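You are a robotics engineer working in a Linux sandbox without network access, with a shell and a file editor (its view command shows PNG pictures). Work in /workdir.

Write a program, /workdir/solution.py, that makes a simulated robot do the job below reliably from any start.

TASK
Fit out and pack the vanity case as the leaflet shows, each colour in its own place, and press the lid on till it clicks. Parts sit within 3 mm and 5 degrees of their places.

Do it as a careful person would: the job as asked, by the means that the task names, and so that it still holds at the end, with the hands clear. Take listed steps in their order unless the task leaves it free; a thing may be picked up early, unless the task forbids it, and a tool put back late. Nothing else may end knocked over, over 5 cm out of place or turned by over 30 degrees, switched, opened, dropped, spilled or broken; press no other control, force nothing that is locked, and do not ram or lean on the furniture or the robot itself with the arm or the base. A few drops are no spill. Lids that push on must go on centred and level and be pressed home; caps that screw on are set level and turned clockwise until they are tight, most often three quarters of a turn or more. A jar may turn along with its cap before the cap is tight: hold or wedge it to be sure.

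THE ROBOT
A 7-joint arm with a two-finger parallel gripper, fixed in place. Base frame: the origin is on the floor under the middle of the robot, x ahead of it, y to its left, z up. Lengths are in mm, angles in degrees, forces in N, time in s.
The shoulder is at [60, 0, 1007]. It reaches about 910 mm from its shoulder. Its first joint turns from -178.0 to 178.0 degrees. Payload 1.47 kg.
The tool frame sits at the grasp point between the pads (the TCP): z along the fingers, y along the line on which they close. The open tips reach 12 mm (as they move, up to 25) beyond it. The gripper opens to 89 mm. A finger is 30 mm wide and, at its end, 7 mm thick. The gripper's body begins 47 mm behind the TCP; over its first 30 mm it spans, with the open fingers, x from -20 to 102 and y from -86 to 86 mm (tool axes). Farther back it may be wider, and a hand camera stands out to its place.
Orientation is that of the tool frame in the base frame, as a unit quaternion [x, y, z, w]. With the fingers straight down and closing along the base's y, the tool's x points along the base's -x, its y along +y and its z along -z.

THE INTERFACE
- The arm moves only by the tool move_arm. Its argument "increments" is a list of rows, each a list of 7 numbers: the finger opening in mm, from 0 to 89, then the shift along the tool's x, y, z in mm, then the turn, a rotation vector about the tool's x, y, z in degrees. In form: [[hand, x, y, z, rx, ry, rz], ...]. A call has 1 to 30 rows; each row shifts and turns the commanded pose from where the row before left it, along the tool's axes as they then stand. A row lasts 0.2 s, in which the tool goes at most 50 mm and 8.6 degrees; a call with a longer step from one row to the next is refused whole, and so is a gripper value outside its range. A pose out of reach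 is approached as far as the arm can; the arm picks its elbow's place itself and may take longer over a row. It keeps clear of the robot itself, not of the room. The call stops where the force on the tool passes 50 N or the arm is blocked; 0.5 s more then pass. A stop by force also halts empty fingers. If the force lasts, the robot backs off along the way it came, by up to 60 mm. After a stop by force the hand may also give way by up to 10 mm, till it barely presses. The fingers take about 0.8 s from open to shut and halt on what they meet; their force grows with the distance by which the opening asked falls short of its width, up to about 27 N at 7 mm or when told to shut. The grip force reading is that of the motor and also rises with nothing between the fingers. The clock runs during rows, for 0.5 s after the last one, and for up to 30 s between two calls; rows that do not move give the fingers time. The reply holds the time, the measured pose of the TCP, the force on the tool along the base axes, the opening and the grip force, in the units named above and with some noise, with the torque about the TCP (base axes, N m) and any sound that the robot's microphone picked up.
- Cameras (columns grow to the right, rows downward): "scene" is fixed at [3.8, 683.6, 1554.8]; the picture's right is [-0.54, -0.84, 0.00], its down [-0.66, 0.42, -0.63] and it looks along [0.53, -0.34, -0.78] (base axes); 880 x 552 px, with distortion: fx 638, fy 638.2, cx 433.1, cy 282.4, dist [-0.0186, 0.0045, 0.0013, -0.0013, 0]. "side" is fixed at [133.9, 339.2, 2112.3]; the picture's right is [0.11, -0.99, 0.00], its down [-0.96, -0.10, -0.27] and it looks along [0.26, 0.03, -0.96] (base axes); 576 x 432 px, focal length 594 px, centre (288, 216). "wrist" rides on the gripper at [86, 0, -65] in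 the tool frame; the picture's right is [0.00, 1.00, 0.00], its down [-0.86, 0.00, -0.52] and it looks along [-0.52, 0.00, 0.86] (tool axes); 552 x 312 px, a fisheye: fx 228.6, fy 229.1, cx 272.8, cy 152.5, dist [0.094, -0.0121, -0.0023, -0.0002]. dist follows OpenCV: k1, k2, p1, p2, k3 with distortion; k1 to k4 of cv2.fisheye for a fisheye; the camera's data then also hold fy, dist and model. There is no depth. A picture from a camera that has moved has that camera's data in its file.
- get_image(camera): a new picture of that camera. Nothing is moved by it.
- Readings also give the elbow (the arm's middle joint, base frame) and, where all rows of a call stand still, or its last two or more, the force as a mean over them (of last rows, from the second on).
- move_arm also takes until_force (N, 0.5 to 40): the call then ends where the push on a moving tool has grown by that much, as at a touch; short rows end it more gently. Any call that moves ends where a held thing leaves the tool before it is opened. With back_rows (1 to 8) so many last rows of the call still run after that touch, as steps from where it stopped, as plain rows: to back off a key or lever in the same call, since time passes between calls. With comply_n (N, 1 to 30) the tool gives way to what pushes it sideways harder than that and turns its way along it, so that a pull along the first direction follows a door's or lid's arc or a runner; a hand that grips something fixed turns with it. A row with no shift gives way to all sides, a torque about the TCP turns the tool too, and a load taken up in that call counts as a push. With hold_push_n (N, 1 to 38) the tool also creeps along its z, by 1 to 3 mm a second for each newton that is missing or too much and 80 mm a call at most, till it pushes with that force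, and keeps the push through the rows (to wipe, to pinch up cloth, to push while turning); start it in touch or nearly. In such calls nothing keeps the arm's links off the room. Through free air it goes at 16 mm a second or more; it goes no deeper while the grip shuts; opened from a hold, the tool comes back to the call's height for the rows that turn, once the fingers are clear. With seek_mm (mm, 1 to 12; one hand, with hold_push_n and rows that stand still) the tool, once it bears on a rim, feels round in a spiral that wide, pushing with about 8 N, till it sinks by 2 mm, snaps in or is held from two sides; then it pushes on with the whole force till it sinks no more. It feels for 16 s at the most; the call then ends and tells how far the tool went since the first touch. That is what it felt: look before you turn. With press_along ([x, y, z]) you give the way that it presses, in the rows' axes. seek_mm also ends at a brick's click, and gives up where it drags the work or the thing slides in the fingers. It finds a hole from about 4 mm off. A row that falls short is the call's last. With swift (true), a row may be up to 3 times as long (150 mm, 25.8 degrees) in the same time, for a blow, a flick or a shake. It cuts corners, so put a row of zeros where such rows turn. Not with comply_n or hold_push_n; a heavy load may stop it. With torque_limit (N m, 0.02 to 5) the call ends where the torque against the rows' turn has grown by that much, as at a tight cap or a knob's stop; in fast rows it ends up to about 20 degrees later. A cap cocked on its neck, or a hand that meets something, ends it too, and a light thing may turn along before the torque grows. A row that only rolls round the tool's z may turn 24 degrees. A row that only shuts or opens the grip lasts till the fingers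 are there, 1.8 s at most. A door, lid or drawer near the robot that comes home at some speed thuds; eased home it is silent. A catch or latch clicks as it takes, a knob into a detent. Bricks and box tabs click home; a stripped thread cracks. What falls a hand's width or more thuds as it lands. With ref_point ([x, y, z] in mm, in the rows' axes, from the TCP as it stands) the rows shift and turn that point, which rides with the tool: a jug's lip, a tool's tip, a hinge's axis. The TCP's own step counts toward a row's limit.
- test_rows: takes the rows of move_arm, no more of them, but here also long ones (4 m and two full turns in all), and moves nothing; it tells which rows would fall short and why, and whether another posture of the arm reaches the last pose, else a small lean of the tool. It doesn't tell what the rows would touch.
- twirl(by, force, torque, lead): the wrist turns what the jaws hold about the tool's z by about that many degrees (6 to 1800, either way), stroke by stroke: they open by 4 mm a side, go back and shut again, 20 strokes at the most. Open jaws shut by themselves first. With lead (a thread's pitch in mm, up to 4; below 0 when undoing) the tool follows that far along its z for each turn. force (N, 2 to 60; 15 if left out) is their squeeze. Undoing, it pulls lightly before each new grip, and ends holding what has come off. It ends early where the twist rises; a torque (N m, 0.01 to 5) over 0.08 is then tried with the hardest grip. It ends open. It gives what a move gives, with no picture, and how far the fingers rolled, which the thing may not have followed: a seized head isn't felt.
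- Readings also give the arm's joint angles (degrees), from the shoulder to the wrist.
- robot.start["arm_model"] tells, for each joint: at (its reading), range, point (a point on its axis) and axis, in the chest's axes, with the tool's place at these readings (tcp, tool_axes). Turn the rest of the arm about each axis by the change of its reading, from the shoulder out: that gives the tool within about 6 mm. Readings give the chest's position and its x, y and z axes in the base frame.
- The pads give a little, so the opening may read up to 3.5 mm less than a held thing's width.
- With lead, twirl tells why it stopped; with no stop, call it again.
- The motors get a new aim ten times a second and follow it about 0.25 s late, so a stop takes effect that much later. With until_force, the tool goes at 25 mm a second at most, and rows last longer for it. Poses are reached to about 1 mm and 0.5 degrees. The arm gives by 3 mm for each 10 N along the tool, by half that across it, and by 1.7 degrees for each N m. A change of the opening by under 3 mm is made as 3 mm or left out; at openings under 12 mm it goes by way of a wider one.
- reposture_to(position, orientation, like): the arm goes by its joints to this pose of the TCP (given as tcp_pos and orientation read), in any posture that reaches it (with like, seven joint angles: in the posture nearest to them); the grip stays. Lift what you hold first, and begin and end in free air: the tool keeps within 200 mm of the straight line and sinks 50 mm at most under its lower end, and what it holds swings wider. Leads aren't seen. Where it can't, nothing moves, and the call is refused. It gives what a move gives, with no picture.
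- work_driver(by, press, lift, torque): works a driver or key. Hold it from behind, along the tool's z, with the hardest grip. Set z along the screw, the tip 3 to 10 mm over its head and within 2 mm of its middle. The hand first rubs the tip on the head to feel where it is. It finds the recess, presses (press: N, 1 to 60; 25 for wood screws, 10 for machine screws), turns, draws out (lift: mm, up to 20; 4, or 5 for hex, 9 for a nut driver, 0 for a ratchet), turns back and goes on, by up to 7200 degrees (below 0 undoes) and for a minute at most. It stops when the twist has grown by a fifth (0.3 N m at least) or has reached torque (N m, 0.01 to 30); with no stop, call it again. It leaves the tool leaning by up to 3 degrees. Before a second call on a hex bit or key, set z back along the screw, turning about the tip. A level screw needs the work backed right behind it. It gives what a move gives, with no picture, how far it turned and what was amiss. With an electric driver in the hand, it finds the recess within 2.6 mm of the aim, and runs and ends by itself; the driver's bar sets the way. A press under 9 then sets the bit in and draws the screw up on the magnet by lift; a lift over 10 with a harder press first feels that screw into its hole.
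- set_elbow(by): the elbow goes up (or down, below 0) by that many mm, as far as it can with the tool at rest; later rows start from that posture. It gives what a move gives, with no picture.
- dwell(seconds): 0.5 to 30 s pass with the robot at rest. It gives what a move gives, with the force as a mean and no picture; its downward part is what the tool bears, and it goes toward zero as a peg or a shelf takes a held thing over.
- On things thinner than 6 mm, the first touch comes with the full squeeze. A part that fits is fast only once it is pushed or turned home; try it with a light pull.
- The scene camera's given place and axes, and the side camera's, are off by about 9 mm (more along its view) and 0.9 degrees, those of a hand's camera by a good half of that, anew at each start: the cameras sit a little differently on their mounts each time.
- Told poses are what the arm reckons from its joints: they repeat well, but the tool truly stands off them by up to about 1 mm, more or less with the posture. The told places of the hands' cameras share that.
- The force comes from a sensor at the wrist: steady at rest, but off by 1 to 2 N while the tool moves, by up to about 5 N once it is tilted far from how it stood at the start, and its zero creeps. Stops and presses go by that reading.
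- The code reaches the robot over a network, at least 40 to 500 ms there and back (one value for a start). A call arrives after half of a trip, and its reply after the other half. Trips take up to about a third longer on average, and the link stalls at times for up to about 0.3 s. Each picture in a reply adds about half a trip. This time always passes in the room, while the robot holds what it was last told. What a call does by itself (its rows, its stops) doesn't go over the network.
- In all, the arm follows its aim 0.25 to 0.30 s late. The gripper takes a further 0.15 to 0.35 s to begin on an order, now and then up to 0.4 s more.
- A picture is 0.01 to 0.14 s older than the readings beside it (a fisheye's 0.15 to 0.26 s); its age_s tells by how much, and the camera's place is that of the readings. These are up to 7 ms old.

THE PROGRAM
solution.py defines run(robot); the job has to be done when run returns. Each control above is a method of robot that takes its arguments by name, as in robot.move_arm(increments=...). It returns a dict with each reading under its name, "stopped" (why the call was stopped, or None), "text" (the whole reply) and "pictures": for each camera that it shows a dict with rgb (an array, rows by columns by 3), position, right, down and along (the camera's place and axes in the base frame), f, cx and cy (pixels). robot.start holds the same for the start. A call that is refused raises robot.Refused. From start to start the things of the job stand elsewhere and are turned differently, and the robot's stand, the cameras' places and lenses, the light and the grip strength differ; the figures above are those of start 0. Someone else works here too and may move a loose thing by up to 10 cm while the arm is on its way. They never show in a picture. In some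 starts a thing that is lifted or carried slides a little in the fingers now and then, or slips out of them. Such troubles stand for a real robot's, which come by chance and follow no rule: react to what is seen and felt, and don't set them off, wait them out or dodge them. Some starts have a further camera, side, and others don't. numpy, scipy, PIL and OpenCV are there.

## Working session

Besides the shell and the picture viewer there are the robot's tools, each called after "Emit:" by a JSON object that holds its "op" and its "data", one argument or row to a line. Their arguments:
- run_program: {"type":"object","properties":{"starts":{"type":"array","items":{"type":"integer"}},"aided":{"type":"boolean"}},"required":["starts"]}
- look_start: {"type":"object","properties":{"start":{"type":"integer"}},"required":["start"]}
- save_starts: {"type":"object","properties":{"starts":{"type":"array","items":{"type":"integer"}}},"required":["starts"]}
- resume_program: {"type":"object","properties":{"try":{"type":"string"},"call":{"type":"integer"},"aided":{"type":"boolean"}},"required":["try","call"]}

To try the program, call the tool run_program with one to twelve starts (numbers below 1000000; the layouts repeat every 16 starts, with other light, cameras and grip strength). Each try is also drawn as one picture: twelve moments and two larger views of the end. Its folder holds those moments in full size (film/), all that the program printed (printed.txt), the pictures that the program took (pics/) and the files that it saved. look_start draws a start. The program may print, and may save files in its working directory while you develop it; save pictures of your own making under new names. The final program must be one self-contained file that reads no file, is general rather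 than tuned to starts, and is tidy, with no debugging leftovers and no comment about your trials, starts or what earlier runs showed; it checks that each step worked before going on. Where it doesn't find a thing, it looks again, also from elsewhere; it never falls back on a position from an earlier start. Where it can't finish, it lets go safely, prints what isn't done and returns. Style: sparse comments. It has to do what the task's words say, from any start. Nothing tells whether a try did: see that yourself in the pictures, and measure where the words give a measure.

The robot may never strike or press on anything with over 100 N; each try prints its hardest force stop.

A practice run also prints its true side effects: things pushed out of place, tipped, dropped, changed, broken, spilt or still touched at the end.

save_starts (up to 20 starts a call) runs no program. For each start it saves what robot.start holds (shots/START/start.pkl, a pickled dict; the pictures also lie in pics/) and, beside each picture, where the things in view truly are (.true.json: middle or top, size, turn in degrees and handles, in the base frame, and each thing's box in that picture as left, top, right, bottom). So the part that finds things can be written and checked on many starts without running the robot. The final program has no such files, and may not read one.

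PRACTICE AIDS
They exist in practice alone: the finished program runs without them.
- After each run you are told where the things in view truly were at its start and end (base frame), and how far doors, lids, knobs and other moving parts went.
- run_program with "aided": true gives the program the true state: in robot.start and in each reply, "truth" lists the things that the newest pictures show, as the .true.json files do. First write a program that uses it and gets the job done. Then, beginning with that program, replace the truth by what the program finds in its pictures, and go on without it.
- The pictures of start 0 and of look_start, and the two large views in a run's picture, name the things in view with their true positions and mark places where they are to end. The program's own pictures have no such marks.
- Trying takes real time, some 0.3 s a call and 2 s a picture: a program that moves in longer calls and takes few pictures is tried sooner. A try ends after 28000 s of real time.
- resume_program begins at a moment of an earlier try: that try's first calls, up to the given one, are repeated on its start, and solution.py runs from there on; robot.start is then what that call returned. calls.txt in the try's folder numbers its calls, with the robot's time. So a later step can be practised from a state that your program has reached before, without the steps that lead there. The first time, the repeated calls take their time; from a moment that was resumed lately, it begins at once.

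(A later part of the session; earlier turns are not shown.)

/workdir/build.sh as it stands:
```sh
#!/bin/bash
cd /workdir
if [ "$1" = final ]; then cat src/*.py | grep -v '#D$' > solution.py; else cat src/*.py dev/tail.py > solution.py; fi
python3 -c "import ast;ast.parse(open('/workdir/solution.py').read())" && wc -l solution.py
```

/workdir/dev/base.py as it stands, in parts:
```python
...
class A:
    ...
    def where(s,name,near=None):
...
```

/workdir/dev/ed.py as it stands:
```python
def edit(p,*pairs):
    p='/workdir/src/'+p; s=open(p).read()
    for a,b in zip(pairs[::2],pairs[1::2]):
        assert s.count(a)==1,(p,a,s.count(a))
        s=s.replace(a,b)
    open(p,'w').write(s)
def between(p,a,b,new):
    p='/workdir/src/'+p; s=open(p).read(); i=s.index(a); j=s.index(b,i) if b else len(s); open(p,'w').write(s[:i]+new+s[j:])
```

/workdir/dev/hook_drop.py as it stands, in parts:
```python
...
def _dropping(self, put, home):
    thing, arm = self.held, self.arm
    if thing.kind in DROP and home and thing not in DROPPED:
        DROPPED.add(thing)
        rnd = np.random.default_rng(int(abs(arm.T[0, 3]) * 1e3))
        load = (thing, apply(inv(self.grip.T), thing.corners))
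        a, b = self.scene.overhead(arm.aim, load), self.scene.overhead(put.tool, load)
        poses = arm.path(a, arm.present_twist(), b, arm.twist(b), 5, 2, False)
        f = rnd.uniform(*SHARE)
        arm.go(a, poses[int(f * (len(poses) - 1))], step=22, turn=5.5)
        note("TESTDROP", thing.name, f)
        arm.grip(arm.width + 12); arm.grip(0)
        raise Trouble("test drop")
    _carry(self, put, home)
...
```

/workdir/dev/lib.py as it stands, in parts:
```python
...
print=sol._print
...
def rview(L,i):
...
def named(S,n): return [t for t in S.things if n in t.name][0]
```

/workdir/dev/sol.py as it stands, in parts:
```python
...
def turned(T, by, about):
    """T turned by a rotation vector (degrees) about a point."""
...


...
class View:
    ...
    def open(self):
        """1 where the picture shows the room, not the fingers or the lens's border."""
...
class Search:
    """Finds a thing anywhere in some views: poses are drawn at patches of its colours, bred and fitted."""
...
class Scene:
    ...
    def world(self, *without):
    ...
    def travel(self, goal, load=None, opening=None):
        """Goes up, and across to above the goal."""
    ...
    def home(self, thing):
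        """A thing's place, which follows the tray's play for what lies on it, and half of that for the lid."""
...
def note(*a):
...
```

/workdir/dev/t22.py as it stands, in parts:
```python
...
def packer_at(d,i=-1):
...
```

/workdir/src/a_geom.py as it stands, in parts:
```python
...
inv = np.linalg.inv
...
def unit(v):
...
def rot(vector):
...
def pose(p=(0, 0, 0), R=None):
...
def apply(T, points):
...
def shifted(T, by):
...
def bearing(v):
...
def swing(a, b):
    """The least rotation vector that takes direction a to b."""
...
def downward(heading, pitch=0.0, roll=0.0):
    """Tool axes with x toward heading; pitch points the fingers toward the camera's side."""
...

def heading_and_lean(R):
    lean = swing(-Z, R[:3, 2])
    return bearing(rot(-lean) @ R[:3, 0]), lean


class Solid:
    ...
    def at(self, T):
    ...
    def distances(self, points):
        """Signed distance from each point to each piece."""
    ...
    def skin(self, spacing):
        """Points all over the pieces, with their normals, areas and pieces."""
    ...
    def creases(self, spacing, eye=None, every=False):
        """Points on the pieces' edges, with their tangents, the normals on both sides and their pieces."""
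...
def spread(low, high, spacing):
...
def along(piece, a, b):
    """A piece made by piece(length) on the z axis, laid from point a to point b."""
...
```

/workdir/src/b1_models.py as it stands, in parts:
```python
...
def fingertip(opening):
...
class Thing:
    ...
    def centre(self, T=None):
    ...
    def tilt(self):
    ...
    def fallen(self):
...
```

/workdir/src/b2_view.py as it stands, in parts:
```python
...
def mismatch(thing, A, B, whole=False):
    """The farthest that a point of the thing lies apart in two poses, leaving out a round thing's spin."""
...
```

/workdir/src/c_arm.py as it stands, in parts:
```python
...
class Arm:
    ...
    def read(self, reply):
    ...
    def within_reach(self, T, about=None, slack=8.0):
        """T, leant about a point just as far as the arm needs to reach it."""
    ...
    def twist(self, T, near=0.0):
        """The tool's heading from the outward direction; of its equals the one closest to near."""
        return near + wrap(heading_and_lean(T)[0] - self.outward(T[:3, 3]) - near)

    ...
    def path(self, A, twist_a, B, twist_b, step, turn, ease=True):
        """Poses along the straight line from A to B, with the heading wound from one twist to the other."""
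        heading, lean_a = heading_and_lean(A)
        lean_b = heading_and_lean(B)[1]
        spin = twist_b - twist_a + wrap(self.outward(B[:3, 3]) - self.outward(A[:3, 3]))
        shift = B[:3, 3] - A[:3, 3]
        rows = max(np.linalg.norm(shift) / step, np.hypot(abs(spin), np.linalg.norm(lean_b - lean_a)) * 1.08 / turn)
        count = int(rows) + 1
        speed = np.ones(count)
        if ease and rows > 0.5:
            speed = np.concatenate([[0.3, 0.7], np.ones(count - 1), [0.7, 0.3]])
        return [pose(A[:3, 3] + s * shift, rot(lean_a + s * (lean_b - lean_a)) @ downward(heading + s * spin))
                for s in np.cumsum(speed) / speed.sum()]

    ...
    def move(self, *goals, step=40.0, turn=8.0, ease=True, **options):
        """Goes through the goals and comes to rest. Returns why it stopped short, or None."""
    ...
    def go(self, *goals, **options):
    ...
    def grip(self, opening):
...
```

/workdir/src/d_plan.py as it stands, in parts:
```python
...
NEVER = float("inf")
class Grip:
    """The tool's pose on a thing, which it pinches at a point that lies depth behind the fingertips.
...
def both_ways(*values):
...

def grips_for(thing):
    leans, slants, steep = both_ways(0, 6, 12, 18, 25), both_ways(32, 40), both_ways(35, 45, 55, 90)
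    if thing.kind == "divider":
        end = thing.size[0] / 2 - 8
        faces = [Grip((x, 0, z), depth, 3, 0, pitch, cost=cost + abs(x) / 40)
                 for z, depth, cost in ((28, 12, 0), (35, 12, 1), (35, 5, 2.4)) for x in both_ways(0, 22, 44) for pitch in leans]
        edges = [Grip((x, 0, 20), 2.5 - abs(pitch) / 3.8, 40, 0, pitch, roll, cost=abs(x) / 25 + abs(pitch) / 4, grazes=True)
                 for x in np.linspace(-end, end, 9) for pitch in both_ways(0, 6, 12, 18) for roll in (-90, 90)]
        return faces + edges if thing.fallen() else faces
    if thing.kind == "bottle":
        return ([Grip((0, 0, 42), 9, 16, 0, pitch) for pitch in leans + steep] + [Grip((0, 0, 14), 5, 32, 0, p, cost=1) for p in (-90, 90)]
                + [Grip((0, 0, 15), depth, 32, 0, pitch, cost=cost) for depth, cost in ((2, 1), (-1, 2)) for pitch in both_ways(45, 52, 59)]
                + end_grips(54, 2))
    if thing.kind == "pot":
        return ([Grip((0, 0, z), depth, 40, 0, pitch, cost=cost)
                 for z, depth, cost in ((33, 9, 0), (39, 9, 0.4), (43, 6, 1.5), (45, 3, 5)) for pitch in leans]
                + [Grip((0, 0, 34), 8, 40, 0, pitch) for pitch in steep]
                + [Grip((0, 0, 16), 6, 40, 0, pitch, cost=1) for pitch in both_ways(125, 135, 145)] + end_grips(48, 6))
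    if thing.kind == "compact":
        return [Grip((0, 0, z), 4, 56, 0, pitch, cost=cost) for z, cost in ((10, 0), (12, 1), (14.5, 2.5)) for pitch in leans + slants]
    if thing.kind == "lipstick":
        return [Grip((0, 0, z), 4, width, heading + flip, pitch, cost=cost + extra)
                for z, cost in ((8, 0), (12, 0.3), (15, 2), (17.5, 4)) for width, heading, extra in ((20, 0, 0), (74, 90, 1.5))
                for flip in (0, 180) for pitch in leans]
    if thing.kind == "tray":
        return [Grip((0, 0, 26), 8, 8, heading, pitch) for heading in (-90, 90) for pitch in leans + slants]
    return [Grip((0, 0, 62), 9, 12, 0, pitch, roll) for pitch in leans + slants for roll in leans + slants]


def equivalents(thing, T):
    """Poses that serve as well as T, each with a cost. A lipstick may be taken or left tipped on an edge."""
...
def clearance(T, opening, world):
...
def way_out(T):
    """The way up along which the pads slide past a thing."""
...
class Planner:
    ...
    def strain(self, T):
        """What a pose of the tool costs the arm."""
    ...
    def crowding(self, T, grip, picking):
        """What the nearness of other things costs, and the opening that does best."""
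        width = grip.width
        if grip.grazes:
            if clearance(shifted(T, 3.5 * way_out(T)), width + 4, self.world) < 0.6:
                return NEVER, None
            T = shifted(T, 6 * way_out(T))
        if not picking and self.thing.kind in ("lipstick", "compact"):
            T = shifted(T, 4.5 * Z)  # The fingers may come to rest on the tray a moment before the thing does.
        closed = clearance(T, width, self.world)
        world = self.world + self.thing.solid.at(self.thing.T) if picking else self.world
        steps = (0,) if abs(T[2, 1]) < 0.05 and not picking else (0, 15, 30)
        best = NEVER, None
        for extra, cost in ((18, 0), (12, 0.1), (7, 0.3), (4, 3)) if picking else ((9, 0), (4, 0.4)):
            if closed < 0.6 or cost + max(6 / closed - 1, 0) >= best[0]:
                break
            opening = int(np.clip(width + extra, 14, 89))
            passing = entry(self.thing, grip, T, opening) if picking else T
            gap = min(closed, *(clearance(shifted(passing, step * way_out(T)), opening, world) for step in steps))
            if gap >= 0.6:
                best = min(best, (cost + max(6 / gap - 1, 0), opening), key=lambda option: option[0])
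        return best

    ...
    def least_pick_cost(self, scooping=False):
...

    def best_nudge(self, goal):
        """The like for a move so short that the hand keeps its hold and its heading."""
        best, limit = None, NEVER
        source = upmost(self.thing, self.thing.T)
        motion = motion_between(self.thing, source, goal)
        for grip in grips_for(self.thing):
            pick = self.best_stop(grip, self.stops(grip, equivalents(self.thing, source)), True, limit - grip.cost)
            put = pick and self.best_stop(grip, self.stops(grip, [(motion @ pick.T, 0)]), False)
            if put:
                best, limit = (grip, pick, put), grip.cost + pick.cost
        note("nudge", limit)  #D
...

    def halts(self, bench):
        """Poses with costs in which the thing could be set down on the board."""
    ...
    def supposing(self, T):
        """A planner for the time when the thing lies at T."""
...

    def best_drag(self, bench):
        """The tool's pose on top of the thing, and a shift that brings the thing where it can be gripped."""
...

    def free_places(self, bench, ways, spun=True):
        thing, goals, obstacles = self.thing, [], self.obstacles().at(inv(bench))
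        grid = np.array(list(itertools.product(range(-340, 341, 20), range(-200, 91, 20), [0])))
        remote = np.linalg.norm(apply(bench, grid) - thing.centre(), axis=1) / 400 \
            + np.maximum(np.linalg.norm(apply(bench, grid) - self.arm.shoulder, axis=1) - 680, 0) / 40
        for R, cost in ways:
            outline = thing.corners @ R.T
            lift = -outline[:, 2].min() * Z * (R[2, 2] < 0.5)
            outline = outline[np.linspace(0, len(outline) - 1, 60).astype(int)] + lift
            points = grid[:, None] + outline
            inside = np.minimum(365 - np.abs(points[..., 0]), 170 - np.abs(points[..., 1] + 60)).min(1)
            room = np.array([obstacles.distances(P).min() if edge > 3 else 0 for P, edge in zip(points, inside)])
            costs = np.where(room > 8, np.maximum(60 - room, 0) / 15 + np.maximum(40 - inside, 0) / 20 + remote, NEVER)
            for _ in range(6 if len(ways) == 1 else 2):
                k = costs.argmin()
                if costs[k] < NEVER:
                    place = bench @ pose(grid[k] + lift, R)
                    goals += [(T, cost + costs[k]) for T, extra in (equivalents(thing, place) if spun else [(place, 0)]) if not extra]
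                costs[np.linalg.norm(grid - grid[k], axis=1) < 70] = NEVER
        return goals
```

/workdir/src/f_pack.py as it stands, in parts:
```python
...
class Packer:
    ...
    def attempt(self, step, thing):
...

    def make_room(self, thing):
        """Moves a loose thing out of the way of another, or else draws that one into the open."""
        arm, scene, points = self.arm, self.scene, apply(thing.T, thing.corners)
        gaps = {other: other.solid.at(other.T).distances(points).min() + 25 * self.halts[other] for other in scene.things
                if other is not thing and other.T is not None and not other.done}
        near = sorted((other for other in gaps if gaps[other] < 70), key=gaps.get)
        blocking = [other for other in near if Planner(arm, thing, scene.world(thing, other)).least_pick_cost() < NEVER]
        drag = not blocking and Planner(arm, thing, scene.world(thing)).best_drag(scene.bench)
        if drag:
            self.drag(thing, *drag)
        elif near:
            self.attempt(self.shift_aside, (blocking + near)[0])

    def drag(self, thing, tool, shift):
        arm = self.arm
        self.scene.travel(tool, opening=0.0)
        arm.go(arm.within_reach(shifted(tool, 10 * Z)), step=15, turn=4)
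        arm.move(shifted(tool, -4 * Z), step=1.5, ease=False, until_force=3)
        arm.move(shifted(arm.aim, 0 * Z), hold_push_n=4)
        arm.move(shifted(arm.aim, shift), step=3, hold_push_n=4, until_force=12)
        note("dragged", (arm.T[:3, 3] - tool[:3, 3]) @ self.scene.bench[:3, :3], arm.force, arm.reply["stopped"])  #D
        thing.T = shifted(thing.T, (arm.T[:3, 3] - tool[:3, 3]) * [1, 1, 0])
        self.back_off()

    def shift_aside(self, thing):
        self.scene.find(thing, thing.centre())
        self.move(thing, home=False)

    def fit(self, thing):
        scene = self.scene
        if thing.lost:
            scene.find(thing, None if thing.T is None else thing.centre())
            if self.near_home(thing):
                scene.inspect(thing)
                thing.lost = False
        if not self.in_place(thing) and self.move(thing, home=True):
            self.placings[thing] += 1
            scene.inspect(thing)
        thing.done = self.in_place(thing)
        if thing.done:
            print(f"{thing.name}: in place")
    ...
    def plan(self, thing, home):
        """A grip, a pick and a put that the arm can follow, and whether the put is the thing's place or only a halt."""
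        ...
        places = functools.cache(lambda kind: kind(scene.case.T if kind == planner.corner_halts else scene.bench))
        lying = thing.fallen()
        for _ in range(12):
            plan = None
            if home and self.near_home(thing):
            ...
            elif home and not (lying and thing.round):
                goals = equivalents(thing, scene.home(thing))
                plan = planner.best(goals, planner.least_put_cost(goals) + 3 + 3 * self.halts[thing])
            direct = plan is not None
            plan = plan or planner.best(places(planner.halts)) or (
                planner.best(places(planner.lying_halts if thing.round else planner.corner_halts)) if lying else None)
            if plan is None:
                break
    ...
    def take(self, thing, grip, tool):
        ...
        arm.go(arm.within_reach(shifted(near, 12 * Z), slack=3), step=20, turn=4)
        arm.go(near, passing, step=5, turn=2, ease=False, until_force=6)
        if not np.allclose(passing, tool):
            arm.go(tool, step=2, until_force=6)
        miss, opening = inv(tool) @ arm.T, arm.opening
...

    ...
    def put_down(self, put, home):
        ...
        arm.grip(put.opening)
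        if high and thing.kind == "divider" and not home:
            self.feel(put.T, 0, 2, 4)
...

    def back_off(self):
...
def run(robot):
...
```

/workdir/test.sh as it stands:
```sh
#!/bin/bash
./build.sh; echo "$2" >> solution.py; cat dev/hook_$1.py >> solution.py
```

```bash
cd /workdir/dev && cat > e1.py <<'EOF'
from ed import *
edit('a_geom.py','''def heading_and_lean(R):
    lean = swing(-Z, R[:3, 2])
    return bearing(rot(-lean) @ R[:3, 0]), lean
''','''def heading_of(R):
    """The heading that tool axes have once their lean is taken out."""
    return bearing((R[0, 0] - R[1, 1], R[1, 0] + R[0, 1]))
''')
edit('c_arm.py','heading_and_lean(T)[0]','heading_of(T)',
'''        heading, lean_a = heading_and_lean(A)
        lean_b = heading_and_lean(B)[1]
''','''        heading, lean_a, lean_b = heading_of(A), swing(-Z, A[:3, 2]), swing(-Z, B[:3, 2])
''')
edit('d_plan.py','''def grips_for(thing):
''','''def edge_grips(thing):
    """Grips across a fallen divider, which reach just to the underside of its lower edge."""
    end, tipped = thing.size[0] / 2 - 5, np.degrees(np.arctan2(-thing.T[2, 2], abs(thing.T[2, 1])))
    grips = []
    for askew, x, pitch, side in itertools.product([np.clip(tipped, -20, 20)] + [0] * (abs(tipped) > 8), np.linspace(-end, end, 13),
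                                                   both_ways(0, 8, 16), (-1, 1)):
        depth = 1.5 + 20 * np.sin(np.radians(abs(askew))) - 15 * np.sin(np.radians(abs(pitch)))
        if abs(x - 15 * np.sign(pitch)) <= end:
            grips.append(Grip((x, 0, 20), depth, 40, 0, pitch, side * (90 + askew), abs(x) / 30 + abs(pitch) / 5, grazes=True))
    return grips


def grips_for(thing):
''','''        end = thing.size[0] / 2 - 8
        faces = [Grip((x, 0, z), depth, 3, 0, pitch, cost=cost + abs(x) / 40)
                 for z, depth, cost in ((28, 12, 0), (35, 12, 1), (35, 5, 2.4)) for x in both_ways(0, 22, 44) for pitch in leans]
        edges = [Grip((x, 0, 20), 2.5 - abs(pitch) / 3.8, 40, 0, pitch, roll, cost=abs(x) / 25 + abs(pitch) / 4, grazes=True)
                 for x in np.linspace(-end, end, 9) for pitch in both_ways(0, 6, 12, 18) for roll in (-90, 90)]
        return faces + edges if thing.fallen() else faces
''','''        faces = [Grip((x, 0, z), depth, 3, 0, pitch, cost=cost + abs(x) / 40 + (x / 60) ** 4)
                 for z, depth, cost in ((28, 12, 0), (35, 12, 1), (35, 5, 2.4))
                 for x in both_ways(0, 22, 44, thing.size[0] / 2 - 12) for pitch in leans]
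        return faces + edge_grips(thing) if thing.fallen() else faces
''','''            if clearance(shifted(T, 3.5 * way_out(T)), width + 4, self.world) < 0.6:
                return NEVER, None
            T = shifted(T, 6 * way_out(T))
''','''            if picking and clearance(shifted(T, 2.2 * way_out(T)), width + 3, self.world) < 0.6:
                return NEVER, None
            T = shifted(T, 5 * way_out(T))
''','''        for extra, cost in ((18, 0), (12, 0.1), (7, 0.3), (4, 3)) if picking else ((9, 0), (4, 0.4)):
''','''        for extra, cost in ((18, 0), (12, 0.1), (7, 0.3), (4, 3))[grip.grazes:] if picking else ((9, 0), (4, 0.4)):
''')
between('d_plan.py','    def best_drag','    def free_places','''    def best_push(self, bench):
        """A pose for the shut fingers behind the thing, and a shift that brings it where it can be gripped."""
        thing, obstacles = self.thing, self.obstacles()
        points = apply(thing.T, thing.corners)
        if thing.round:
            headings = bearing(thing.T[:3, 2]) + np.arange(0, 360, 180 if thing.fallen() else 30)
        else:
            headings = bearing(thing.T[:3, 0]) + np.arange(0, 360, 90)
        touching = min(obstacles.distances(points + 2 * Z).min(), 0) - 0.5
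        best, limit = None, NEVER
        for length, heading in itertools.product((15, 30, 45, 60, 80, 110), headings):
            shift = length * rot(Z * heading) @ X
            x, y, _ = apply(inv(bench), thing.centre() + shift)
            if length / 12 > limit or y < -215 or abs(x) > 345 or any(
                    obstacles.distances(points + 2 * Z + share * shift).min() < touching for share in spread(0, 1.1, 5 / length)):
                continue
            tool = self.pusher(points, shift)
            if tool is not None:
                cost = length / 12 + max(self.supposing(shifted(thing.T, share * shift)).least_pick_cost() for share in (0.85, 1))
                if cost < limit:
                    best, limit = (tool, shift + 5 * unit(shift)), cost
        note("push", limit, best and best[1] @ bench[:3, :3])  #D
        return best

    def pusher(self, points, shift):
        """The lowest pose from which the flat of the shut fingers can push some points along."""
        ahead = unit(shift)
        rear = points[points @ ahead < (points @ ahead).min() + 4]
        low, high = rear[:, 2].min(), rear[:, 2].max()
        behind = rear.mean(0) + ((rear @ ahead).min() - rear.mean(0) @ ahead - 17) * ahead
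        for level, aside, flip in itertools.product((low - 5, low, low + 6, low + 13), (0, -5, 5, -10, 10), (-90, 90)):
            tip = np.append(behind[:2], level) + aside * np.cross(Z, ahead)
            tool = pose(tip + fingertip(0) * Z, downward(bearing(ahead) + flip))
            if level < high - 2.5 and self.strain(tool) < 4 and all(
                    clearance(shifted(tool, share * (shift + 10 * ahead) + 2.2 * Z), 0, self.world) > 0.6 for share in np.linspace(0, 1, 8)):
                return tool
        return None

''')
between('d_plan.py','    def free_places',None,'''    def free_places(self, bench, ways, spun=True):
        thing, goals, obstacles = self.thing, [], self.obstacles().at(inv(bench))
        taken = np.vstack([obstacles.skin(25)[0], obstacles.creases(10, every=True)[0]])
        taken = np.float32(taken[(taken[:, 2] > 0) & (taken[:, 2] < 80)])
        grid = np.array(list(itertools.product(range(-340, 341, 20), range(-200, 91, 20), [0])))
        remote = np.linalg.norm(apply(bench, grid) - thing.centre(), axis=1) / 400 \\
            + np.maximum(np.linalg.norm(apply(bench, grid) - self.arm.shoulder, axis=1) - 680, 0) / 40
        for R, cost in ways:
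            outline = thing.corners @ R.T
            lift = -outline[:, 2].min() * Z * (R[2, 2] < 0.5)
            low, high = grid + outline.min(0), grid + outline.max(0)
            inside = np.min([365 + low[:, 0], 365 - high[:, 0], 230 + low[:, 1], 110 - high[:, 1]], axis=0)
            local = taken @ R - thing.middle
            room = np.array([np.linalg.norm(np.maximum(np.abs(local - (p + lift) @ R) - thing.size / 2, 0), axis=1).min()
                             if edge > 3 else 0 for p, edge in zip(grid, inside)])
            costs = np.where(room > 8, np.maximum(60 - room, 0) / 15 + np.maximum(40 - inside, 0) / 20 + remote, NEVER)
            for _ in range(6 if len(ways) == 1 else 2):
                k = costs.argmin()
                if costs[k] < NEVER:
                    place = bench @ pose(grid[k] + lift, R)
                    goals += [(T, cost + costs[k]) for T, extra in (equivalents(thing, place) if spun else [(place, 0)]) if not extra]
                costs[np.linalg.norm(grid - grid[k], axis=1) < 70] = NEVER
        return goals
''')
between('f_pack.py','    def make_room','    def shift_aside','''    def make_room(self, thing):
        """Moves a loose thing out of the way of another, or pushes that one into the open."""
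        scene, points = self.scene, apply(thing.T, thing.corners)
        gaps = {other: other.solid.at(other.T).distances(points).min() for other in scene.things
                if other is not thing and other.T is not None and not other.done and self.halts[other] < 3}
        near = sorted((other for other in gaps if gaps[other] < 110), key=lambda other: (other.size[1] < 100, -gaps[other]))

        def without(others):
            return Planner(self.arm, thing, scene.world(thing, *others))

        def blocking(others, works):
            """The fewest of some things that have to go, for a test to pass."""
            if not works(without(others)):
                return []
            for other in list(others):
                fewer = [one for one in others if one is not other]
                others = fewer if works(without(fewer)) else others
            return others

        others = blocking([other for other in near if other.size[1] < 100], lambda planner: planner.least_pick_cost() < NEVER)
        push = not others and without([]).best_push(scene.bench)
        if push:
            self.push(thing, *push)
            return
        others = others or blocking(near, lambda planner: planner.least_pick_cost() < NEVER or planner.best_push(scene.bench))
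        if others:
            self.attempt(self.shift_aside, others[-1])

    def push(self, thing, tool, shift):
        arm = self.arm
        self.scene.travel(tool, opening=0.0)
        arm.go(arm.within_reach(shifted(tool, 45 * Z)), step=20, turn=4)
        arm.go(shifted(tool, 5 * Z), step=5, turn=2, ease=False, until_force=5)
        touched = arm.move(shifted(tool, -1 * Z), step=0.8, ease=False, until_force=2)
        start = arm.T
        arm.move(shifted(arm.aim, shift + 5 * unit(shift)), step=4, ease=False, until_force=8, **({"hold_push_n": 2} if touched else {}))
        note("pushed", bool(touched), start[2, 3] - tool[2, 3], (arm.T[:3, 3] - tool[:3, 3]) @ self.scene.bench[:3, :3], arm.force, arm.reply["stopped"])  #D
        thing.T = shifted(thing.T, unit(shift) * max((arm.T[:3, 3] - start[:3, 3]) @ unit(shift) - 10, 0))
        arm.move(shifted(arm.aim, 2 * Z - 3 * unit(shift)), step=3)
        self.back_off()

''')
edit('f_pack.py','''        arm.go(near, passing, step=5, turn=2, ease=False, until_force=6)
        if not np.allclose(passing, tool):
''','''        arm.go(near, shifted(passing, 4 * grip.grazes * way_out(tool)), step=5, turn=2, ease=False, until_force=6)
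        if grip.grazes:
            arm.move(shifted(tool, -5 * way_out(tool)), step=0.8, ease=False, until_force=2)
        elif not np.allclose(passing, tool):
''','''        if high and thing.kind == "divider" and not home:''','''        if high and self.grip.width == 3 and not home:''')
EOF
python3 e1.py && cat > t24.py <<'EOF'
from lib import *
from p2 import scene_of
from t22 import *
def chain(P,S,th):
    res=[]; P.halts.clear()
    def push(thing,tool,shift): thing.T=shifted(thing.T,shift-5*unit(shift)); res.append(f'push{(shift@S.bench[:3,:3])[:2].round()}z{tool[2,3]-fingertip(0)-S.bench[2,3]:.0f}')
    def aside(o):
        g,a,b,direct=P.plan(o,False); o.T=b.T; P.halts[o]+=1; res.append('aside '+o.name)
    P.push,P.shift_aside=push,aside
    for n in range(8):
        try: g,a,b,direct=P.plan(th,True)
        except Trouble as e:
            k=len(res); P.make_room(th)
            if k==len(res): return ' '.join(res)+' X'
            continue
        th.T=b.T; res.append(('H' if direct else 'u' if th.tilt()<45 else 'l')+f'({g.width}|{g.cost:.0f},{a.cost:.0f},{b.cost:.0f})')
        if direct: break
    return ' '.join(res)
if __name__=='__main__':
  for d,name,i in (('015_start48','right',-1),('015_start54','right',-1),('016_start66','left',20),('016_start64','long',13),('016_start70','long',13),('016_start70','long',15)):
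    L,P,S=packer_at(d,i); i%=len(L); th=named(S,name); V=[rview(L,k) for k in (i,i-1)]
    th.T=Search(th,V,S.world(th),S.bench).run(2)[0].T; t=time.time(); print(d,apply(inv(S.bench),th.centre()).round(),round(th.tilt()),chain(P,S,th),round(time.time()-t),flush=True)
EOF
export OMP_NUM_THREADS=1; python3 t24.py
```

```text
Traceback (most recent call last):
  File "/workdir/dev/t24.py", line 22, in <module>
    th.T=Search(th,V,S.world(th),S.bench).run(2)[0].T; t=time.time(); print(d,apply(inv(S.bench),th.centre()).round(),round(th.tilt()),chain(P,S,th),round(time.time()-t),flush=True)
                                                                                                                                       ~~~~~^^^^^^^^
  File "/workdir/dev/t24.py", line 11, in chain
    try: g,a,b,direct=P.plan(th,True)
                      ~~~~~~^^^^^^^^^
  File "/workdir/dev/sol.py", line 1706, in plan
    plan = planner.best(goals, planner.least_put_cost(goals) + 3 + 3 * self.halts[thing])
                               ~~~~~~~~~~~~~~~~~~~~~~^^^^^^^
  File "/workdir/dev/sol.py", line 1169, in least_put_cost
    for grip in grips_for(self.thing):
                ~~~~~~~~~^^^^^^^^^^^^
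  File "/workdir/dev/sol.py", line 1007, in grips_for
    return faces + edge_grips(thing) if thing.fallen() else faces
                   ~~~~~~~~~~^^^^^^^
  File "/workdir/dev/sol.py", line 993, in edge_grips
    for askew, x, pitch, side in itertools.product([np.clip(tipped, -20, 20)] + [0] * (abs(tipped) > 8), np.linspace(-end, end, 13),
                                                                                ~~~~^~~~~~~~~~~~~~~~~~~
TypeError: can't multiply sequence by non-int of type 'numpy.bool'
```

```bash
cd /workdir/dev && python3 - <<'EOF'
from ed import *
edit('d_plan.py','''    for askew, x, pitch, side in itertools.product([np.clip(tipped, -20, 20)] + [0] * (abs(tipped) > 8), np.linspace(-end, end, 13),
                                                   both_ways(0, 8, 16), (-1, 1)):
''','''    askews = (np.clip(tipped, -20, 20), 0) if abs(tipped) > 8 else (tipped,)
    for askew, x, pitch, side in itertools.product(askews, np.linspace(-end, end, 13), both_ways(0, 8, 16), (-1, 1)):
''')
EOF
export OMP_NUM_THREADS=1; python3 t24.py
```

```text
015_start48 [  74. -138.   14.] 104 l(40|5,4,8) H(3|3,5,0) 11
015_start54 [  67. -120.    9.] 90 l(40|2,1,8) H(3|3,5,0) 15
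016_start66 [ -76. -114.    9.] 92 l(40|4,2,7) H(3|3,5,0) 14
016_start64 [ -0. -91.  21.] 1 push[-115.   -0.]z14 H(3|1,0,1) 7
016_start70 [  -2. -108.   13.] 81 push[65.  7.]z5 l(40|3,0,7) H(3|2,5,0) 46
016_start70 [ -37. -102.    9.] 67 push[-20.  -0.]z1 l(40|3,1,9) H(3|2,5,0) 54
```

```bash
cd /workdir && ./test.sh drop 'DROP, SHARE, STOP, SKIP = ("divider",), (0, 0.3), "bottle", ()'
```

```text
2057 solution.py
```

Emit:
{"op": "run_program", "data": {
  "starts": [64,66,70],
  "aided": true
}}

```text
start 64: the program ran to its end; ended at 480 s after 176 calls; force stops 0; side effects: none; picture: runs/017_start64/film.png
truly, at the start (base frame, mm): long divider middle [549.0, 336.0, 778.0], turned -45.0 degrees; short divider middle [465.0, 363.0, 778.0], turned -45.0 degrees; short divider middle [576.0, 253.0, 778.0], turned -45.0 degrees; red mini polish bottle middle [344.0, 457.0, 785.0], turned -35.0 degrees; purple mini polish bottle middle [301.0, 584.0, 785.0], turned 46.0 degrees; teal mini polish bottle middle [366.0, 559.0, 785.0], turned 15.0 degrees; green travel pot middle [465.0, 283.0, 782.0], turned -152.0 degrees; blue travel pot middle [235.0, 503.0, 782.0], turned 58.0 degrees; yellow travel pot middle [402.0, 337.0, 782.0], turned 87.0 degrees; lift-out tray middle [473.0, 617.0, 775.0], turned -45.0 degrees; black square lipstick middle [648.0, 131.0, 768.0], turned -47.0 degrees; orange square lipstick middle [688.0, 210.0, 768.0], turned 3.0 degrees; silver square lipstick middle [582.0, 109.0, 750.0], turned -61.0 degrees; bronzer compact middle [742.0, 56.0, 766.0], turned 39.0 degrees; vanity case lid middle [829.0, 261.0, 793.0], turned -45.0 degrees; vanity case work board middle [591.0, 379.0, 755.0], turned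 -45.0 degrees
truly, at the end (base frame, mm): long divider middle [635.0, 420.0, 783.0], turned -45.0 degrees; short divider middle [610.0, 445.0, 783.0], turned 45.0 degrees; short divider middle [660.0, 396.0, 783.0], turned 45.0 degrees; red mini polish bottle middle [344.0, 457.0, 785.0], turned -35.0 degrees; purple mini polish bottle middle [301.0, 584.0, 785.0], turned 46.0 degrees; teal mini polish bottle middle [366.0, 559.0, 785.0], turned 15.0 degrees; green travel pot middle [465.0, 283.0, 782.0], turned -152.0 degrees; blue travel pot middle [235.0, 503.0, 782.0], turned 58.0 degrees; yellow travel pot middle [402.0, 337.0, 782.0], turned 87.0 degrees; lift-out tray middle [473.0, 617.0, 775.0], turned -45.0 degrees; black square lipstick middle [648.0, 131.0, 768.0], turned -47.0 degrees; orange square lipstick middle [688.0, 210.0, 768.0], turned 3.0 degrees; silver square lipstick middle [582.0, 109.0, 750.0], turned -61.0 degrees; bronzer compact middle [742.0, 56.0, 766.0], turned 39.0 degrees; vanity case lid middle [830.0, 261.0, 793.0], turned -45.0 degrees; vanity case work board middle [591.0, 379.0, 755.0], turned -45.0 degrees
long divider: test drop
long divider: there is no way to grip it
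left short divider: test drop
right short divider: test drop
Not done: red bottle, purple bottle, teal bottle, green pot, blue pot, yellow pot, tray, silver lipstick, orange lipstick, black lipstick, compact, lid

start 66: the program ran to its end; ended at 468 s after 227 calls; force stops 0; side effects: none; picture: runs/017_start66/film.png
truly, at the start (base frame, mm): long divider middle [584.0, 160.0, 778.0], turned -45.0 degrees; short divider middle [501.0, 187.0, 778.0], turned -45.0 degrees; short divider middle [611.0, 76.0, 778.0], turned -45.0 degrees; red mini polish bottle middle [397.0, 215.0, 785.0], turned 128.0 degrees; purple mini polish bottle middle [304.0, 261.0, 767.0], turned -49.0 degrees; teal mini polish bottle middle [436.0, 178.0, 785.0], turned 147.0 degrees; green travel pot middle [489.0, 141.0, 782.0], turned 114.0 degrees; blue travel pot middle [363.0, 408.0, 782.0], turned 165.0 degrees; yellow travel pot middle [459.0, 323.0, 782.0], turned 65.0 degrees; lift-out tray middle [508.0, 441.0, 775.0], turned -45.0 degrees; black square lipstick middle [692.0, -83.0, 768.0], turned -100.0 degrees; orange square lipstick middle [734.0, 24.0, 768.0], turned 13.0 degrees; silver square lipstick middle [571.0, -26.0, 750.0], turned 130.0 degrees; bronzer compact middle [793.0, -131.0, 766.0], turned 87.0 degrees; vanity case lid middle [865.0, 84.0, 793.0], turned -45.0 degrees; vanity case work board middle [626.0, 202.0, 755.0], turned -45.0 degrees
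truly, at the end (base frame, mm): long divider middle [570.0, 201.0, 778.0], turned -45.0 degrees; short divider middle [501.0, 187.0, 778.0], turned -45.0 degrees; short divider middle [611.0, 76.0, 778.0], turned -45.0 degrees; red mini polish bottle middle [397.0, 215.0, 785.0], turned 128.0 degrees; purple mini polish bottle middle [304.0, 261.0, 767.0], turned -49.0 degrees; teal mini polish bottle middle [436.0, 178.0, 785.0], turned 147.0 degrees; green travel pot middle [489.0, 141.0, 782.0], turned 115.0 degrees; blue travel pot middle [363.0, 408.0, 782.0], turned 165.0 degrees; yellow travel pot middle [459.0, 323.0, 782.0], turned 66.0 degrees; lift-out tray middle [508.0, 441.0, 775.0], turned -45.0 degrees; black square lipstick middle [692.0, -83.0, 768.0], turned -100.0 degrees; orange square lipstick middle [734.0, 24.0, 768.0], turned 13.0 degrees; silver square lipstick middle [571.0, -26.0, 750.0], turned 130.0 degrees; bronzer compact middle [793.0, -131.0, 766.0], turned 87.0 degrees; vanity case lid middle [865.0, 84.0, 793.0], turned -45.0 degrees; vanity case work board middle [626.0, 202.0, 755.0], turned -45.0 degrees
long divider: test drop
long divider: there is no way to grip it
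Stopped: the long divider could not be put in its place
Not done: long divider, left short divider, right short divider, red bottle, purple bottle, teal bottle, green pot, blue pot, yellow pot, tray, silver lipstick, orange lipstick, black lipstick, compact, lid

start 70: the program ran to its end; ended at 383 s after 168 calls; force stops 0; side effects: none; picture: runs/017_start70/film.png
truly, at the start (base frame, mm): long divider middle [372.0, 230.0, 778.0], turned -45.0 degrees; short divider middle [289.0, 257.0, 778.0], turned -45.0 degrees; short divider middle [399.0, 147.0, 778.0], turned -45.0 degrees; red mini polish bottle middle [20.0, 407.0, 767.0], turned -92.0 degrees; purple mini polish bottle middle [100.0, 373.0, 785.0], turned -167.0 degrees; teal mini polish bottle middle [186.0, 415.0, 785.0], turned 164.0 degrees; green travel pot middle [219.0, 264.0, 782.0], turned -46.0 degrees; blue travel pot middle [44.0, 483.0, 759.0], turned -136.0 degrees; yellow travel pot middle [296.0, 172.0, 782.0], turned -18.0 degrees; lift-out tray middle [296.0, 511.0, 775.0], turned -45.0 degrees; black square lipstick middle [356.0, 106.0, 768.0], turned -145.0 degrees; orange square lipstick middle [548.0, 52.0, 768.0], turned 65.0 degrees; silver square lipstick middle [541.0, -134.0, 750.0], turned 136.0 degrees; bronzer compact middle [597.0, -9.0, 766.0], turned -160.0 degrees; vanity case lid middle [752.0, 123.0, 789.0], turned -133.0 degrees; vanity case middle [457.0, 315.0, 793.0], turned -45.0 degrees
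truly, at the end (base frame, mm): long divider middle [459.0, 315.0, 783.0], turned -45.0 degrees; short divider middle [434.0, 340.0, 783.0], turned -135.0 degrees; short divider middle [483.0, 290.0, 783.0], turned 45.0 degrees; red mini polish bottle middle [20.0, 407.0, 767.0], turned -92.0 degrees; purple mini polish bottle middle [100.0, 373.0, 785.0], turned -167.0 degrees; teal mini polish bottle middle [186.0, 415.0, 785.0], turned 164.0 degrees; green travel pot middle [219.0, 264.0, 782.0], turned -46.0 degrees; blue travel pot middle [44.0, 483.0, 759.0], turned -136.0 degrees; yellow travel pot middle [296.0, 172.0, 782.0], turned -18.0 degrees; lift-out tray middle [296.0, 511.0, 775.0], turned -45.0 degrees; black square lipstick middle [356.0, 106.0, 768.0], turned -145.0 degrees; orange square lipstick middle [548.0, 52.0, 768.0], turned 65.0 degrees; silver square lipstick middle [541.0, -134.0, 750.0], turned 136.0 degrees; bronzer compact middle [597.0, -9.0, 766.0], turned -160.0 degrees; vanity case lid middle [752.0, 123.0, 789.0], turned -133.0 degrees; vanity case work board middle [414.0, 273.0, 755.0], turned -45.0 degrees
long divider: test drop
left short divider: test drop
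right short divider: test drop
Not done: red bottle, purple bottle, teal bottle, green pot, blue pot, yellow pot, tray, silver lipstick, orange lipstick, black lipstick, compact, lid
```

```bash
cd /workdir; for s in 64 66 70; do echo == $s; sed -n '19,200p' runs/017_start$s/notes.txt | grep -v 'plan inf\|recheck\| case \|feel 68\|feel 57' | cut -c1-150 | head -48; done
```

```text
== 64
  54.4 p10  plan 3.61 (2.40 0.42 0.79 15 14)
  92.6 p11  take long divider 2.80 [ 0.07 -0.18  0.29] [-0.8  0.  -0.1] [ 29.  34.  11.  98. -24.  50.  99.]
  99.2 p11  TESTDROP long divider 0.09
 102.8 p11  PRINT long divider: test drop
 117.4 p13  locate long divider [-2.84  0.41  1.57] err [0.3 0.5 0.1] yaw 0 tilt 0
 117.4 p13  PRINT long divider: there is no way to grip it
 117.4 p13  push 10.56 [-85.    -0.25   0.  ]
 157.6 p13  pushed False -1.66 [-89.31  -0.34  -1.66] [-0.2 -0.2 -0.3] None
 172.4 p15  locate long divider [1.54 0.41] err [ 0.4 -0.5  0. ] yaw -0 tilt 0
 172.4 p15  plan 2.05 (1.39 0.22 0.44 21 14)
 188.1 p16  take long divider 2.80 [0.5  0.11 0.36] [-0.3 -0.1  0. ] [ 40.  36.  11.  95. -16.  50. 104.]
 225.7 p17  feel 4 False 4.27 [-0.21 -0.21 -0.3 ] [ 0.06 -0.02  0.01]
 228.1 p17  feel -0.50 False 0.35 [-0.42 -0.57  0.7 ] [ 0.04 -0.16 -0.03]
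 243.9 p19  inspect long divider 0.71 1.48 232 [0.29 0.21 0.02] [0.31 0.26] err [ 0.6  0.1 -0.4] yaw 0 tilt 0
 243.9 p19  PRINT long divider: in place
 243.9 p19  plan 0.87 (0.57 0.11 0.19 21 14)
 259.6 p20  take left short divider 2.80 [-0.15  0.42 -0.36] [ 0.   0.  -0.1] [ 28.  28.  18. 111. -12.  43.  98.]
 266.8 p20  TESTDROP left short divider 0.21
 266.8 p20  REPLY None thud 14.70 [482.1 389.5 898.7] False
 270.8 p20  PRINT left short divider: test drop
 287.1 p22  locate left short divider [-2.58  0.34  1.55] err [0.8 0.4 0.1] yaw 180 tilt 0
 287.1 p22  plan 1.84 (1.57 0.08 0.19 21 14)
 303.8 p23  take left short divider 2.80 [ 0.59 -0.64  0.1 ] [-0.1 -0.1 -0.3] [ 19.  34.  26. 101. -20.  49.  80.]
 343.1 p24  feel 4 False 3.66 [-0.35 -0.49 -0.3 ] [ 0.08 -0.01 -0.02]
 345.6 p24  feel -0.50 False 0.57 [-0.14  0.14  1.3 ] [ 0.23 -0.01 -0.01]
 359.3 p26  inspect left short divider 0.66 1.30 261 [-0.14 -0.39  0.34] [0.53 0.13] err [ 0.4 -0.2 -0. ] yaw 0 tilt 0
 359.3 p26  PRINT left short divider: in place
 359.3 p26  plan 0.81 (0.57 0.11 0.14 21 14)
 374.9 p27  take right short divider 2.80 [ 0.31 -0.28  0.8 ] [-0.3 -0.3 -0.2] [ 10.  33.  21. 104. -15.  46.  83.]
 381.8 p27  TESTDROP right short divider 0.10
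 385.5 p27  PRINT right short divider: test drop
 401.9 p29  locate right short divider [-4.71  0.43  1.56] err [0.8 0.7 1. ] yaw 0 tilt 0
 401.9 p29  plan 0.71 (0.57 0.00 0.14 21 14)
 419.6 p30  take right short divider 2.80 [-0.01 -0.08 -0.54] [-0.6 -0.3 -0.2] [  8.  35.  24. 100. -19.  49.  77.]
 458.6 p31  feel 4 False 4.25 [-2.97 -0.42  0.2 ] [0.07 0.03 0.01]
 461.0 p31  feel -0.50 False 1.13 [-0.92 -0.78  1.4 ] [0.16 0.02 0.03]
 474.9 p33  inspect right short divider 0.66 1.27 261 [ 0.02 -0.36  0.16] [0.4  0.12] err [ 0.6 -0.6 -0.2] yaw -0 tilt 0
 474.9 p33  PRINT right short divider: in place
 480.2 p33  PRINT Not done: red bottle, purple bottle, teal bottle, green pot, blue pot, yellow pot, tray, silver lipstick, orange lipstick, black lip
cpu 58
== 66
  44.1 p10  plan 2.40 (2.40 0.00 0.00 21 14)
  73.7 p11  take long divider 2.90 [-0.19 -0.37 -0.23] [-0.2 -0.2  0.4] [ 24.  26.  -8. 110.   4.  45.  59.]
  79.6 p11  TESTDROP long divider 0.20
  79.6 p11  REPLY None thud 14.70 [600.7 176.9 912.3] False
  82.5 p11  PRINT long divider: test drop
  94.5 p13  locate long divider [-1.85  0.19  1.59] err [-0.  -1.5 -1.5] yaw -180 tilt 0
  94.5 p13  PRINT long divider: there is no way to grip it
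  94.5 p13  push 11.90 [-50.    -0.25   0.  ]
 120.9 p13  pushed True 0.41 [-54.34   0.39   0.51] [-0.3 -0.5  2.5] None
 132.9 p15  locate long divider [1.63 0.21] err [-0.5 -1.4 -1.6] yaw -180 tilt 0
 132.9 p15  plan 11.43 (7.96 0.06 3.41 21 14)
 146.0 p16  take long divider 2.90 [0.29 0.01 0.41] [-0.1  0.   0.4] [ 33.  23.   1. 118. -10.  38.  86.]
 159.4 p17  feel 4 False 3.43 [-0.14 -0.28  0.2 ] [0.05 0.01 0.  ]
 161.8 p17  feel -1 False -0.78 [-0.14 -0.28  0.4 ] [ 0.04 -0.04  0.  ]
 174.9 p19  locate long divider [1.44 0.25] err [-0.3  0.2 -0.5] yaw -0 tilt 0
 174.9 p19  plan 11.45 (7.96 0.08 3.41 21 14)
 189.0 p20  take long divider 2.90 [ 0.18  0.68 -0.09] [-0.5  0.   0.4] [ 30.  20.   2. 123. -11.  33.  87.]
 202.6 p21  feel 4 False 3.23 [-0.42 -0.28  0.1 ] [ 0.04 -0.   -0.01]
 205.1 p21  feel -1 False -0.40 [-0.5  -0.78  2.9 ] [ 0.04 -0.08 -0.01]
 217.9 p23  locate long divider [1.4  0.25] err [-0.9 -0.1  0. ] yaw 0 tilt 0
 217.9 p23  plan 11.46 (7.96 0.09 3.41 21 14)
 231.9 p24  take long divider 2.90 [0.08 0.   0.46] [-0.7 -0.1  0.6] [ 28.  20.   4. 123. -12.  32.  87.]
 245.6 p25  feel 4 False 3.94 [-0.42 -0.28  0.4 ] [ 0.05 -0.02  0.  ]
 248.7 p25  feel -1 True 0.24 [-0.5  -0.49  0.7 ] [ 0.06 -0.02  0.  ]
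 261.6 p27  locate long divider [1.55 0.25] err [-0.7 -1.1 -1. ] yaw 0 tilt 0
 261.6 p27  plan 11.43 (7.96 0.06 3.41 21 14)
 274.4 p28  take long divider 2.90 [ 0.17 -0.17  0.84] [-0.7  0.   0.7] [ 28.  22.   5. 119. -13.  38.  88.]
 287.4 p29  feel 4 False 4.01 [-0.42 -0.57  0.4 ] [ 0.09 -0.02  0.  ]
 289.9 p29  feel -1 False -0.17 [-0.21 -0.21  1.1 ] [ 0.06 -0.16  0.02]
 303.0 p31  locate long divider [1.4  0.24] err [-0.7 -0.7 -0.6] yaw 0 tilt 0
 303.0 p31  plan 11.45 (7.96 0.08 3.41 21 14)
 316.4 p32  take long divider 2.90 [ 0.49  0.06 -0.01] [-0.5 -0.1  0.7] [ 26.  20.   6. 123. -14.  33.  88.]
 330.2 p33  feel 4 False 4.08 [-0.35 -0.21  0.3 ] [ 0.04 -0.01 -0.01]
 332.7 p33  feel -1 False -0.52 [-0.21 -0.21  0.5 ] [ 0.04 -0.05 -0.01]
 345.6 p35  locate long divider [1.45 0.26] err [-0.2 -0.6 -0.9] yaw -0 tilt 0
 345.6 p35  plan 11.44 (7.96 0.07 3.41 21 14)
 358.8 p36  take long divider 2.90 [0.49 0.63 0.35] [-0.4  0.   0.4] [ 26.  21.   7. 122. -14.  34.  89.]
 372.7 p37  feel 4 False 3.37 [-0.21 -0.07  0.1 ] [ 0.01 -0.   -0.01]
 375.1 p37  feel -1 False -0.59 [-0.5  -0.21  0.2 ] [ 0.03 -0.07 -0.01]
 388.2 p39  locate long divider [1.63 0.24] err [-0.3 -2.2 -1.2] yaw 0 tilt 0
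 388.2 p39  plan 11.43 (7.96 0.06 3.41 21 14)
 401.3 p40  take long divider 2.90 [0.11 0.09 0.64] [-0.4  0.2  0.4] [ 23.  22.  10. 119. -16.  39.  90.]
 414.3 p41  feel 4 False 3.42 [-0.28 -0.14  0.3 ] [ 0.02 -0.01 -0.01]
 416.8 p41  feel -1 False 0.08 [-0.64 -0.49  1.7 ] [ 0.07 -0.27 -0.02]
 429.8 p43  locate long divider [1.39 0.24] err [-0.8 -0.6 -0.6] yaw 0 tilt 0
 429.8 p43  plan 11.45 (7.96 0.08 3.41 21 14)
 443.2 p44  take long divider 2.90 [0.63 0.16 0.13] [-0.3 -0.1  0.2] [ 20.  21.  12. 122. -17.  34.  91.]
 456.9 p45  feel 4 False 3.21 [-0.07 -0.07 -0.2 ] [ 0.02  0.04 -0.01]
== 70
  47.2 p10  plan 2.48 (2.40 0.07 0.01 21 14)
  81.8 p11  take long divider 2.70 [ 0.49  0.04 -0.32] [-0.3 -0.1  0.2] [ -1.   1.  37. 144.  -2.  36.  83.]
  87.1 p11  TESTDROP long divider 0.06
  87.1 p11  REPLY None thud 14.80 [380.1 238.1 913.4] False
  90.3 p11  PRINT long divider: test drop
 103.2 p13  locate long divider [-3.06  0.28  1.71] err [-1.3  1.3  2.3] yaw 0 tilt 0
 103.2 p13  plan 3.48 (2.40 1.07 0.01 14 14)
 119.6 p14  take long divider 3.20 [ 0.13  0.25 -0.26] [-0.8 -0.3  0.3] [-14.   3.  51. 143.  -5.  34.  85.]
 152.6 p15  feel 4 False 4.17 [-0.35 -0.35  0.1 ] [ 0.05 -0.05  0.  ]
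 154.8 p15  feel -0.50 False 1.07 [-0.99 -1.55  3.7 ] [ 0.04 -0.11  0.02]
 168.8 p17  inspect long divider 0.82 1.61 203 [ 0.08  0.66 -0.12] [0.68 0.4 ] err [ 0.1 -0.3  0.6] yaw 0 tilt 0
 168.8 p17  PRINT long divider: in place
 168.8 p17  contorted [-90.   14.6 114.8 148.9 -53.3  16.6  28.5]
 176.8 p17  straightened [ 29.2  -5.3   0.5 101.   -0.1  84.3   0.1]
 176.8 p17  plan 0.79 (0.57 0.16 0.06 21 14)
 189.8 p18  take left short divider 2.70 [ 0.    0.49 -0.16] [-1.4 -1.4  0.3] [ 44.  -4.   0. 154.  -0.  31. -90.]
 196.1 p18  TESTDROP left short divider 0.12
 196.1 p18  REPLY None thud 14.80 [318.6 252.7 899.9] False
 199.2 p18  PRINT left short divider: test drop
 213.1 p20  locate left short divider [-4.15  0.42  1.74] err [-0.8  0.3  2.2] yaw 0 tilt 0
 213.1 p20  plan 0.63 (0.57 0.00 0.06 21 14)
 228.2 p21  take left short divider 2.70 [0.57 0.25 0.17] [-0.4 -0.3  0.3] [ 40.  -2.   5. 150.  -1.  32. -79.]
 263.5 p22  feel 4 False 3.29 [-0.64 -0.64 -0.3 ] [ 0.08  0.01 -0.06]
 266.6 p22  feel -0.50 True 2.41 [-0.21 -0.64  0.4 ] [ 0.08 -0.01 -0.03]
 278.1 p24  inspect left short divider 0.65 1.29 262 [ 0.01 -0.28  0.29] [0.41 0.06] err [-0.3 -0.1  1. ] yaw 180 tilt 0
 278.1 p24  PRINT left short divider: in place
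 278.1 p24  plan 0.86 (0.57 0.23 0.06 15 14)
 290.9 p25  take right short divider 2.70 [ 0.04 -0.14  0.19] [-0.9 -0.8  0.3] [  5.  -1.  22. 150.   0.  32.  72.]
 297.1 p25  TESTDROP right short divider 0.09
 300.1 p25  PRINT right short divider: test drop
 314.0 p27  locate right short divider [-4.73  0.45  1.55] err [-0.4  0.3  1.6] yaw -180 tilt 0
 314.0 p27  plan 0.64 (0.57 0.01 0.06 21 14)
 329.5 p28  take right short divider 2.70 [-0.01  0.19 -0.04] [-0.8 -0.8  0.1] [ -3.   2.  31. 146.  -3.  34.  66.]
 365.1 p29  feel 4 False 4.96 [-0.28 -0.99  0.1 ] [ 0.14 -0.04  0.  ]
 367.2 p29  feel -0.50 False 0.96 [-0.21 -0.49  1.5 ] [ 0.08 -0.02 -0.01]
 378.9 p31  inspect right short divider 0.66 1.29 262 [-0.18 -0.3   0.23] [0.41 0.11] err [-0.3  0.3  0.9] yaw -0 tilt 0
 378.9 p31  PRINT right short divider: in place
 383.2 p31  PRINT Not done: red bottle, purple bottle, teal bottle, green pot, blue pot, yellow pot, tray, silver lipstick, orange lipstick, black lip
cpu 41
```

```bash
cd /workdir/dev && cat > e2.py <<'EOF'
from ed import *
edit('d_plan.py','''        faces = [Grip((x, 0, z), depth, 3, 0, pitch, cost=cost + abs(x) / 40 + (x / 60) ** 4)
                 for z, depth, cost in ((28, 12, 0), (35, 12, 1), (35, 5, 2.4))
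                 for x in both_ways(0, 22, 44, thing.size[0] / 2 - 12) for pitch in leans]
''','''        faces = [Grip((x, 0, z), depth, 3, 0, pitch, cost=cost + abs(x) / 40 + (x / 60) ** 4)
                 for z, depth, cost in ((28, 12, 0), (35, 12, 1), (35, 5, 2.4))
                 for x in both_ways(0, 22, 44, 62, 80) if abs(x) < thing.size[0] / 2 - 22 for pitch in leans]
''','''    def best_nudge(self, goal):''','''    def best_halt(self, places, goals):
        """The like for a move to one of some places, if possible one from which a goal can be reached."""
        first = plan = self.best(places)
        for _ in range(12):
            if not plan or self.supposing(plan[2].T).best(goals):
                break
            places = [(T, cost) for T, cost in places if mismatch(self.thing, T, plan[2].T) > 5]
            plan = self.best(places)
        return plan or first

    def best_nudge(self, goal):''')
edit('f_pack.py','''        lying = thing.fallen()
        for _ in range(12):
''','''        lying, goals = thing.fallen(), equivalents(thing, scene.home(thing))
        for _ in range(12):
''','''                goals = equivalents(thing, scene.home(thing))
''','','''            plan = plan or planner.best(places(planner.halts)) or (
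                planner.best(places(planner.lying_halts if thing.round else planner.corner_halts)) if lying else None)
''','''            plan = plan or (planner.best_halt(places(planner.halts), goals) if home else planner.best(places(planner.halts)))
            if lying and not plan:
                plan = planner.best(places(planner.lying_halts if thing.round else planner.corner_halts))
''')
s=open('hook_drop.py').read()
s=s.replace('''        arm.go(a, poses[int(f * (len(poses) - 1))], step=22, turn=5.5)
''','''        P = poses[int(f * (len(poses) - 1))]
        axis = (P @ inv(self.grip.T))[:3, 0] if thing.kind == "divider" else rot(Z * rnd.uniform(0, 360)) @ X
        arm.go(a, P, step=22, turn=5.5)
        arm.move(turned(P, axis * rnd.choice((-1, 1)) * rnd.uniform(*TIP), P[:3, 3]))
''')
open('hook_drop.py','w').write(s)
EOF
python3 e2.py; grep -n "def mismatch" -A12 ../src/b2_view.py; cd .. && ./test.sh drop 'DROP, SHARE, TIP, STOP, SKIP = ("divider",), (0, 0.25), (7, 14), "bottle", ()'
```

```text
243:def mismatch(thing, A, B, whole=False):
244-    """The farthest that a point of the thing lies apart in two poses, leaving out a round thing's spin."""
245-    turn = angle_between(A[:3, 2], B[:3, 2]) if thing.round and not whole else np.linalg.norm(rotvec(A @ inv(B)))
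246-    return np.linalg.norm(thing.centre(A) - thing.centre(B)) + np.radians(turn) * thing.size.max() / 2
247-
248-
249-def calibrate(case, views, world, error, reaches):
250-    """Finds the hand camera's mounting error together with the case's pose."""
251-    stiffness = np.diag(1 / np.array([8, 8, 8, 0.8, 0.8, 0.8, 100, 100, 100, 30]))
252-    for reach in reaches:
253-        for view in views:
254-            view.mount(error)
255-        found = [e for e in (Edges(view, case, case.T, world) for view in views) if len(e.points) > 3]
2067 solution.py
```

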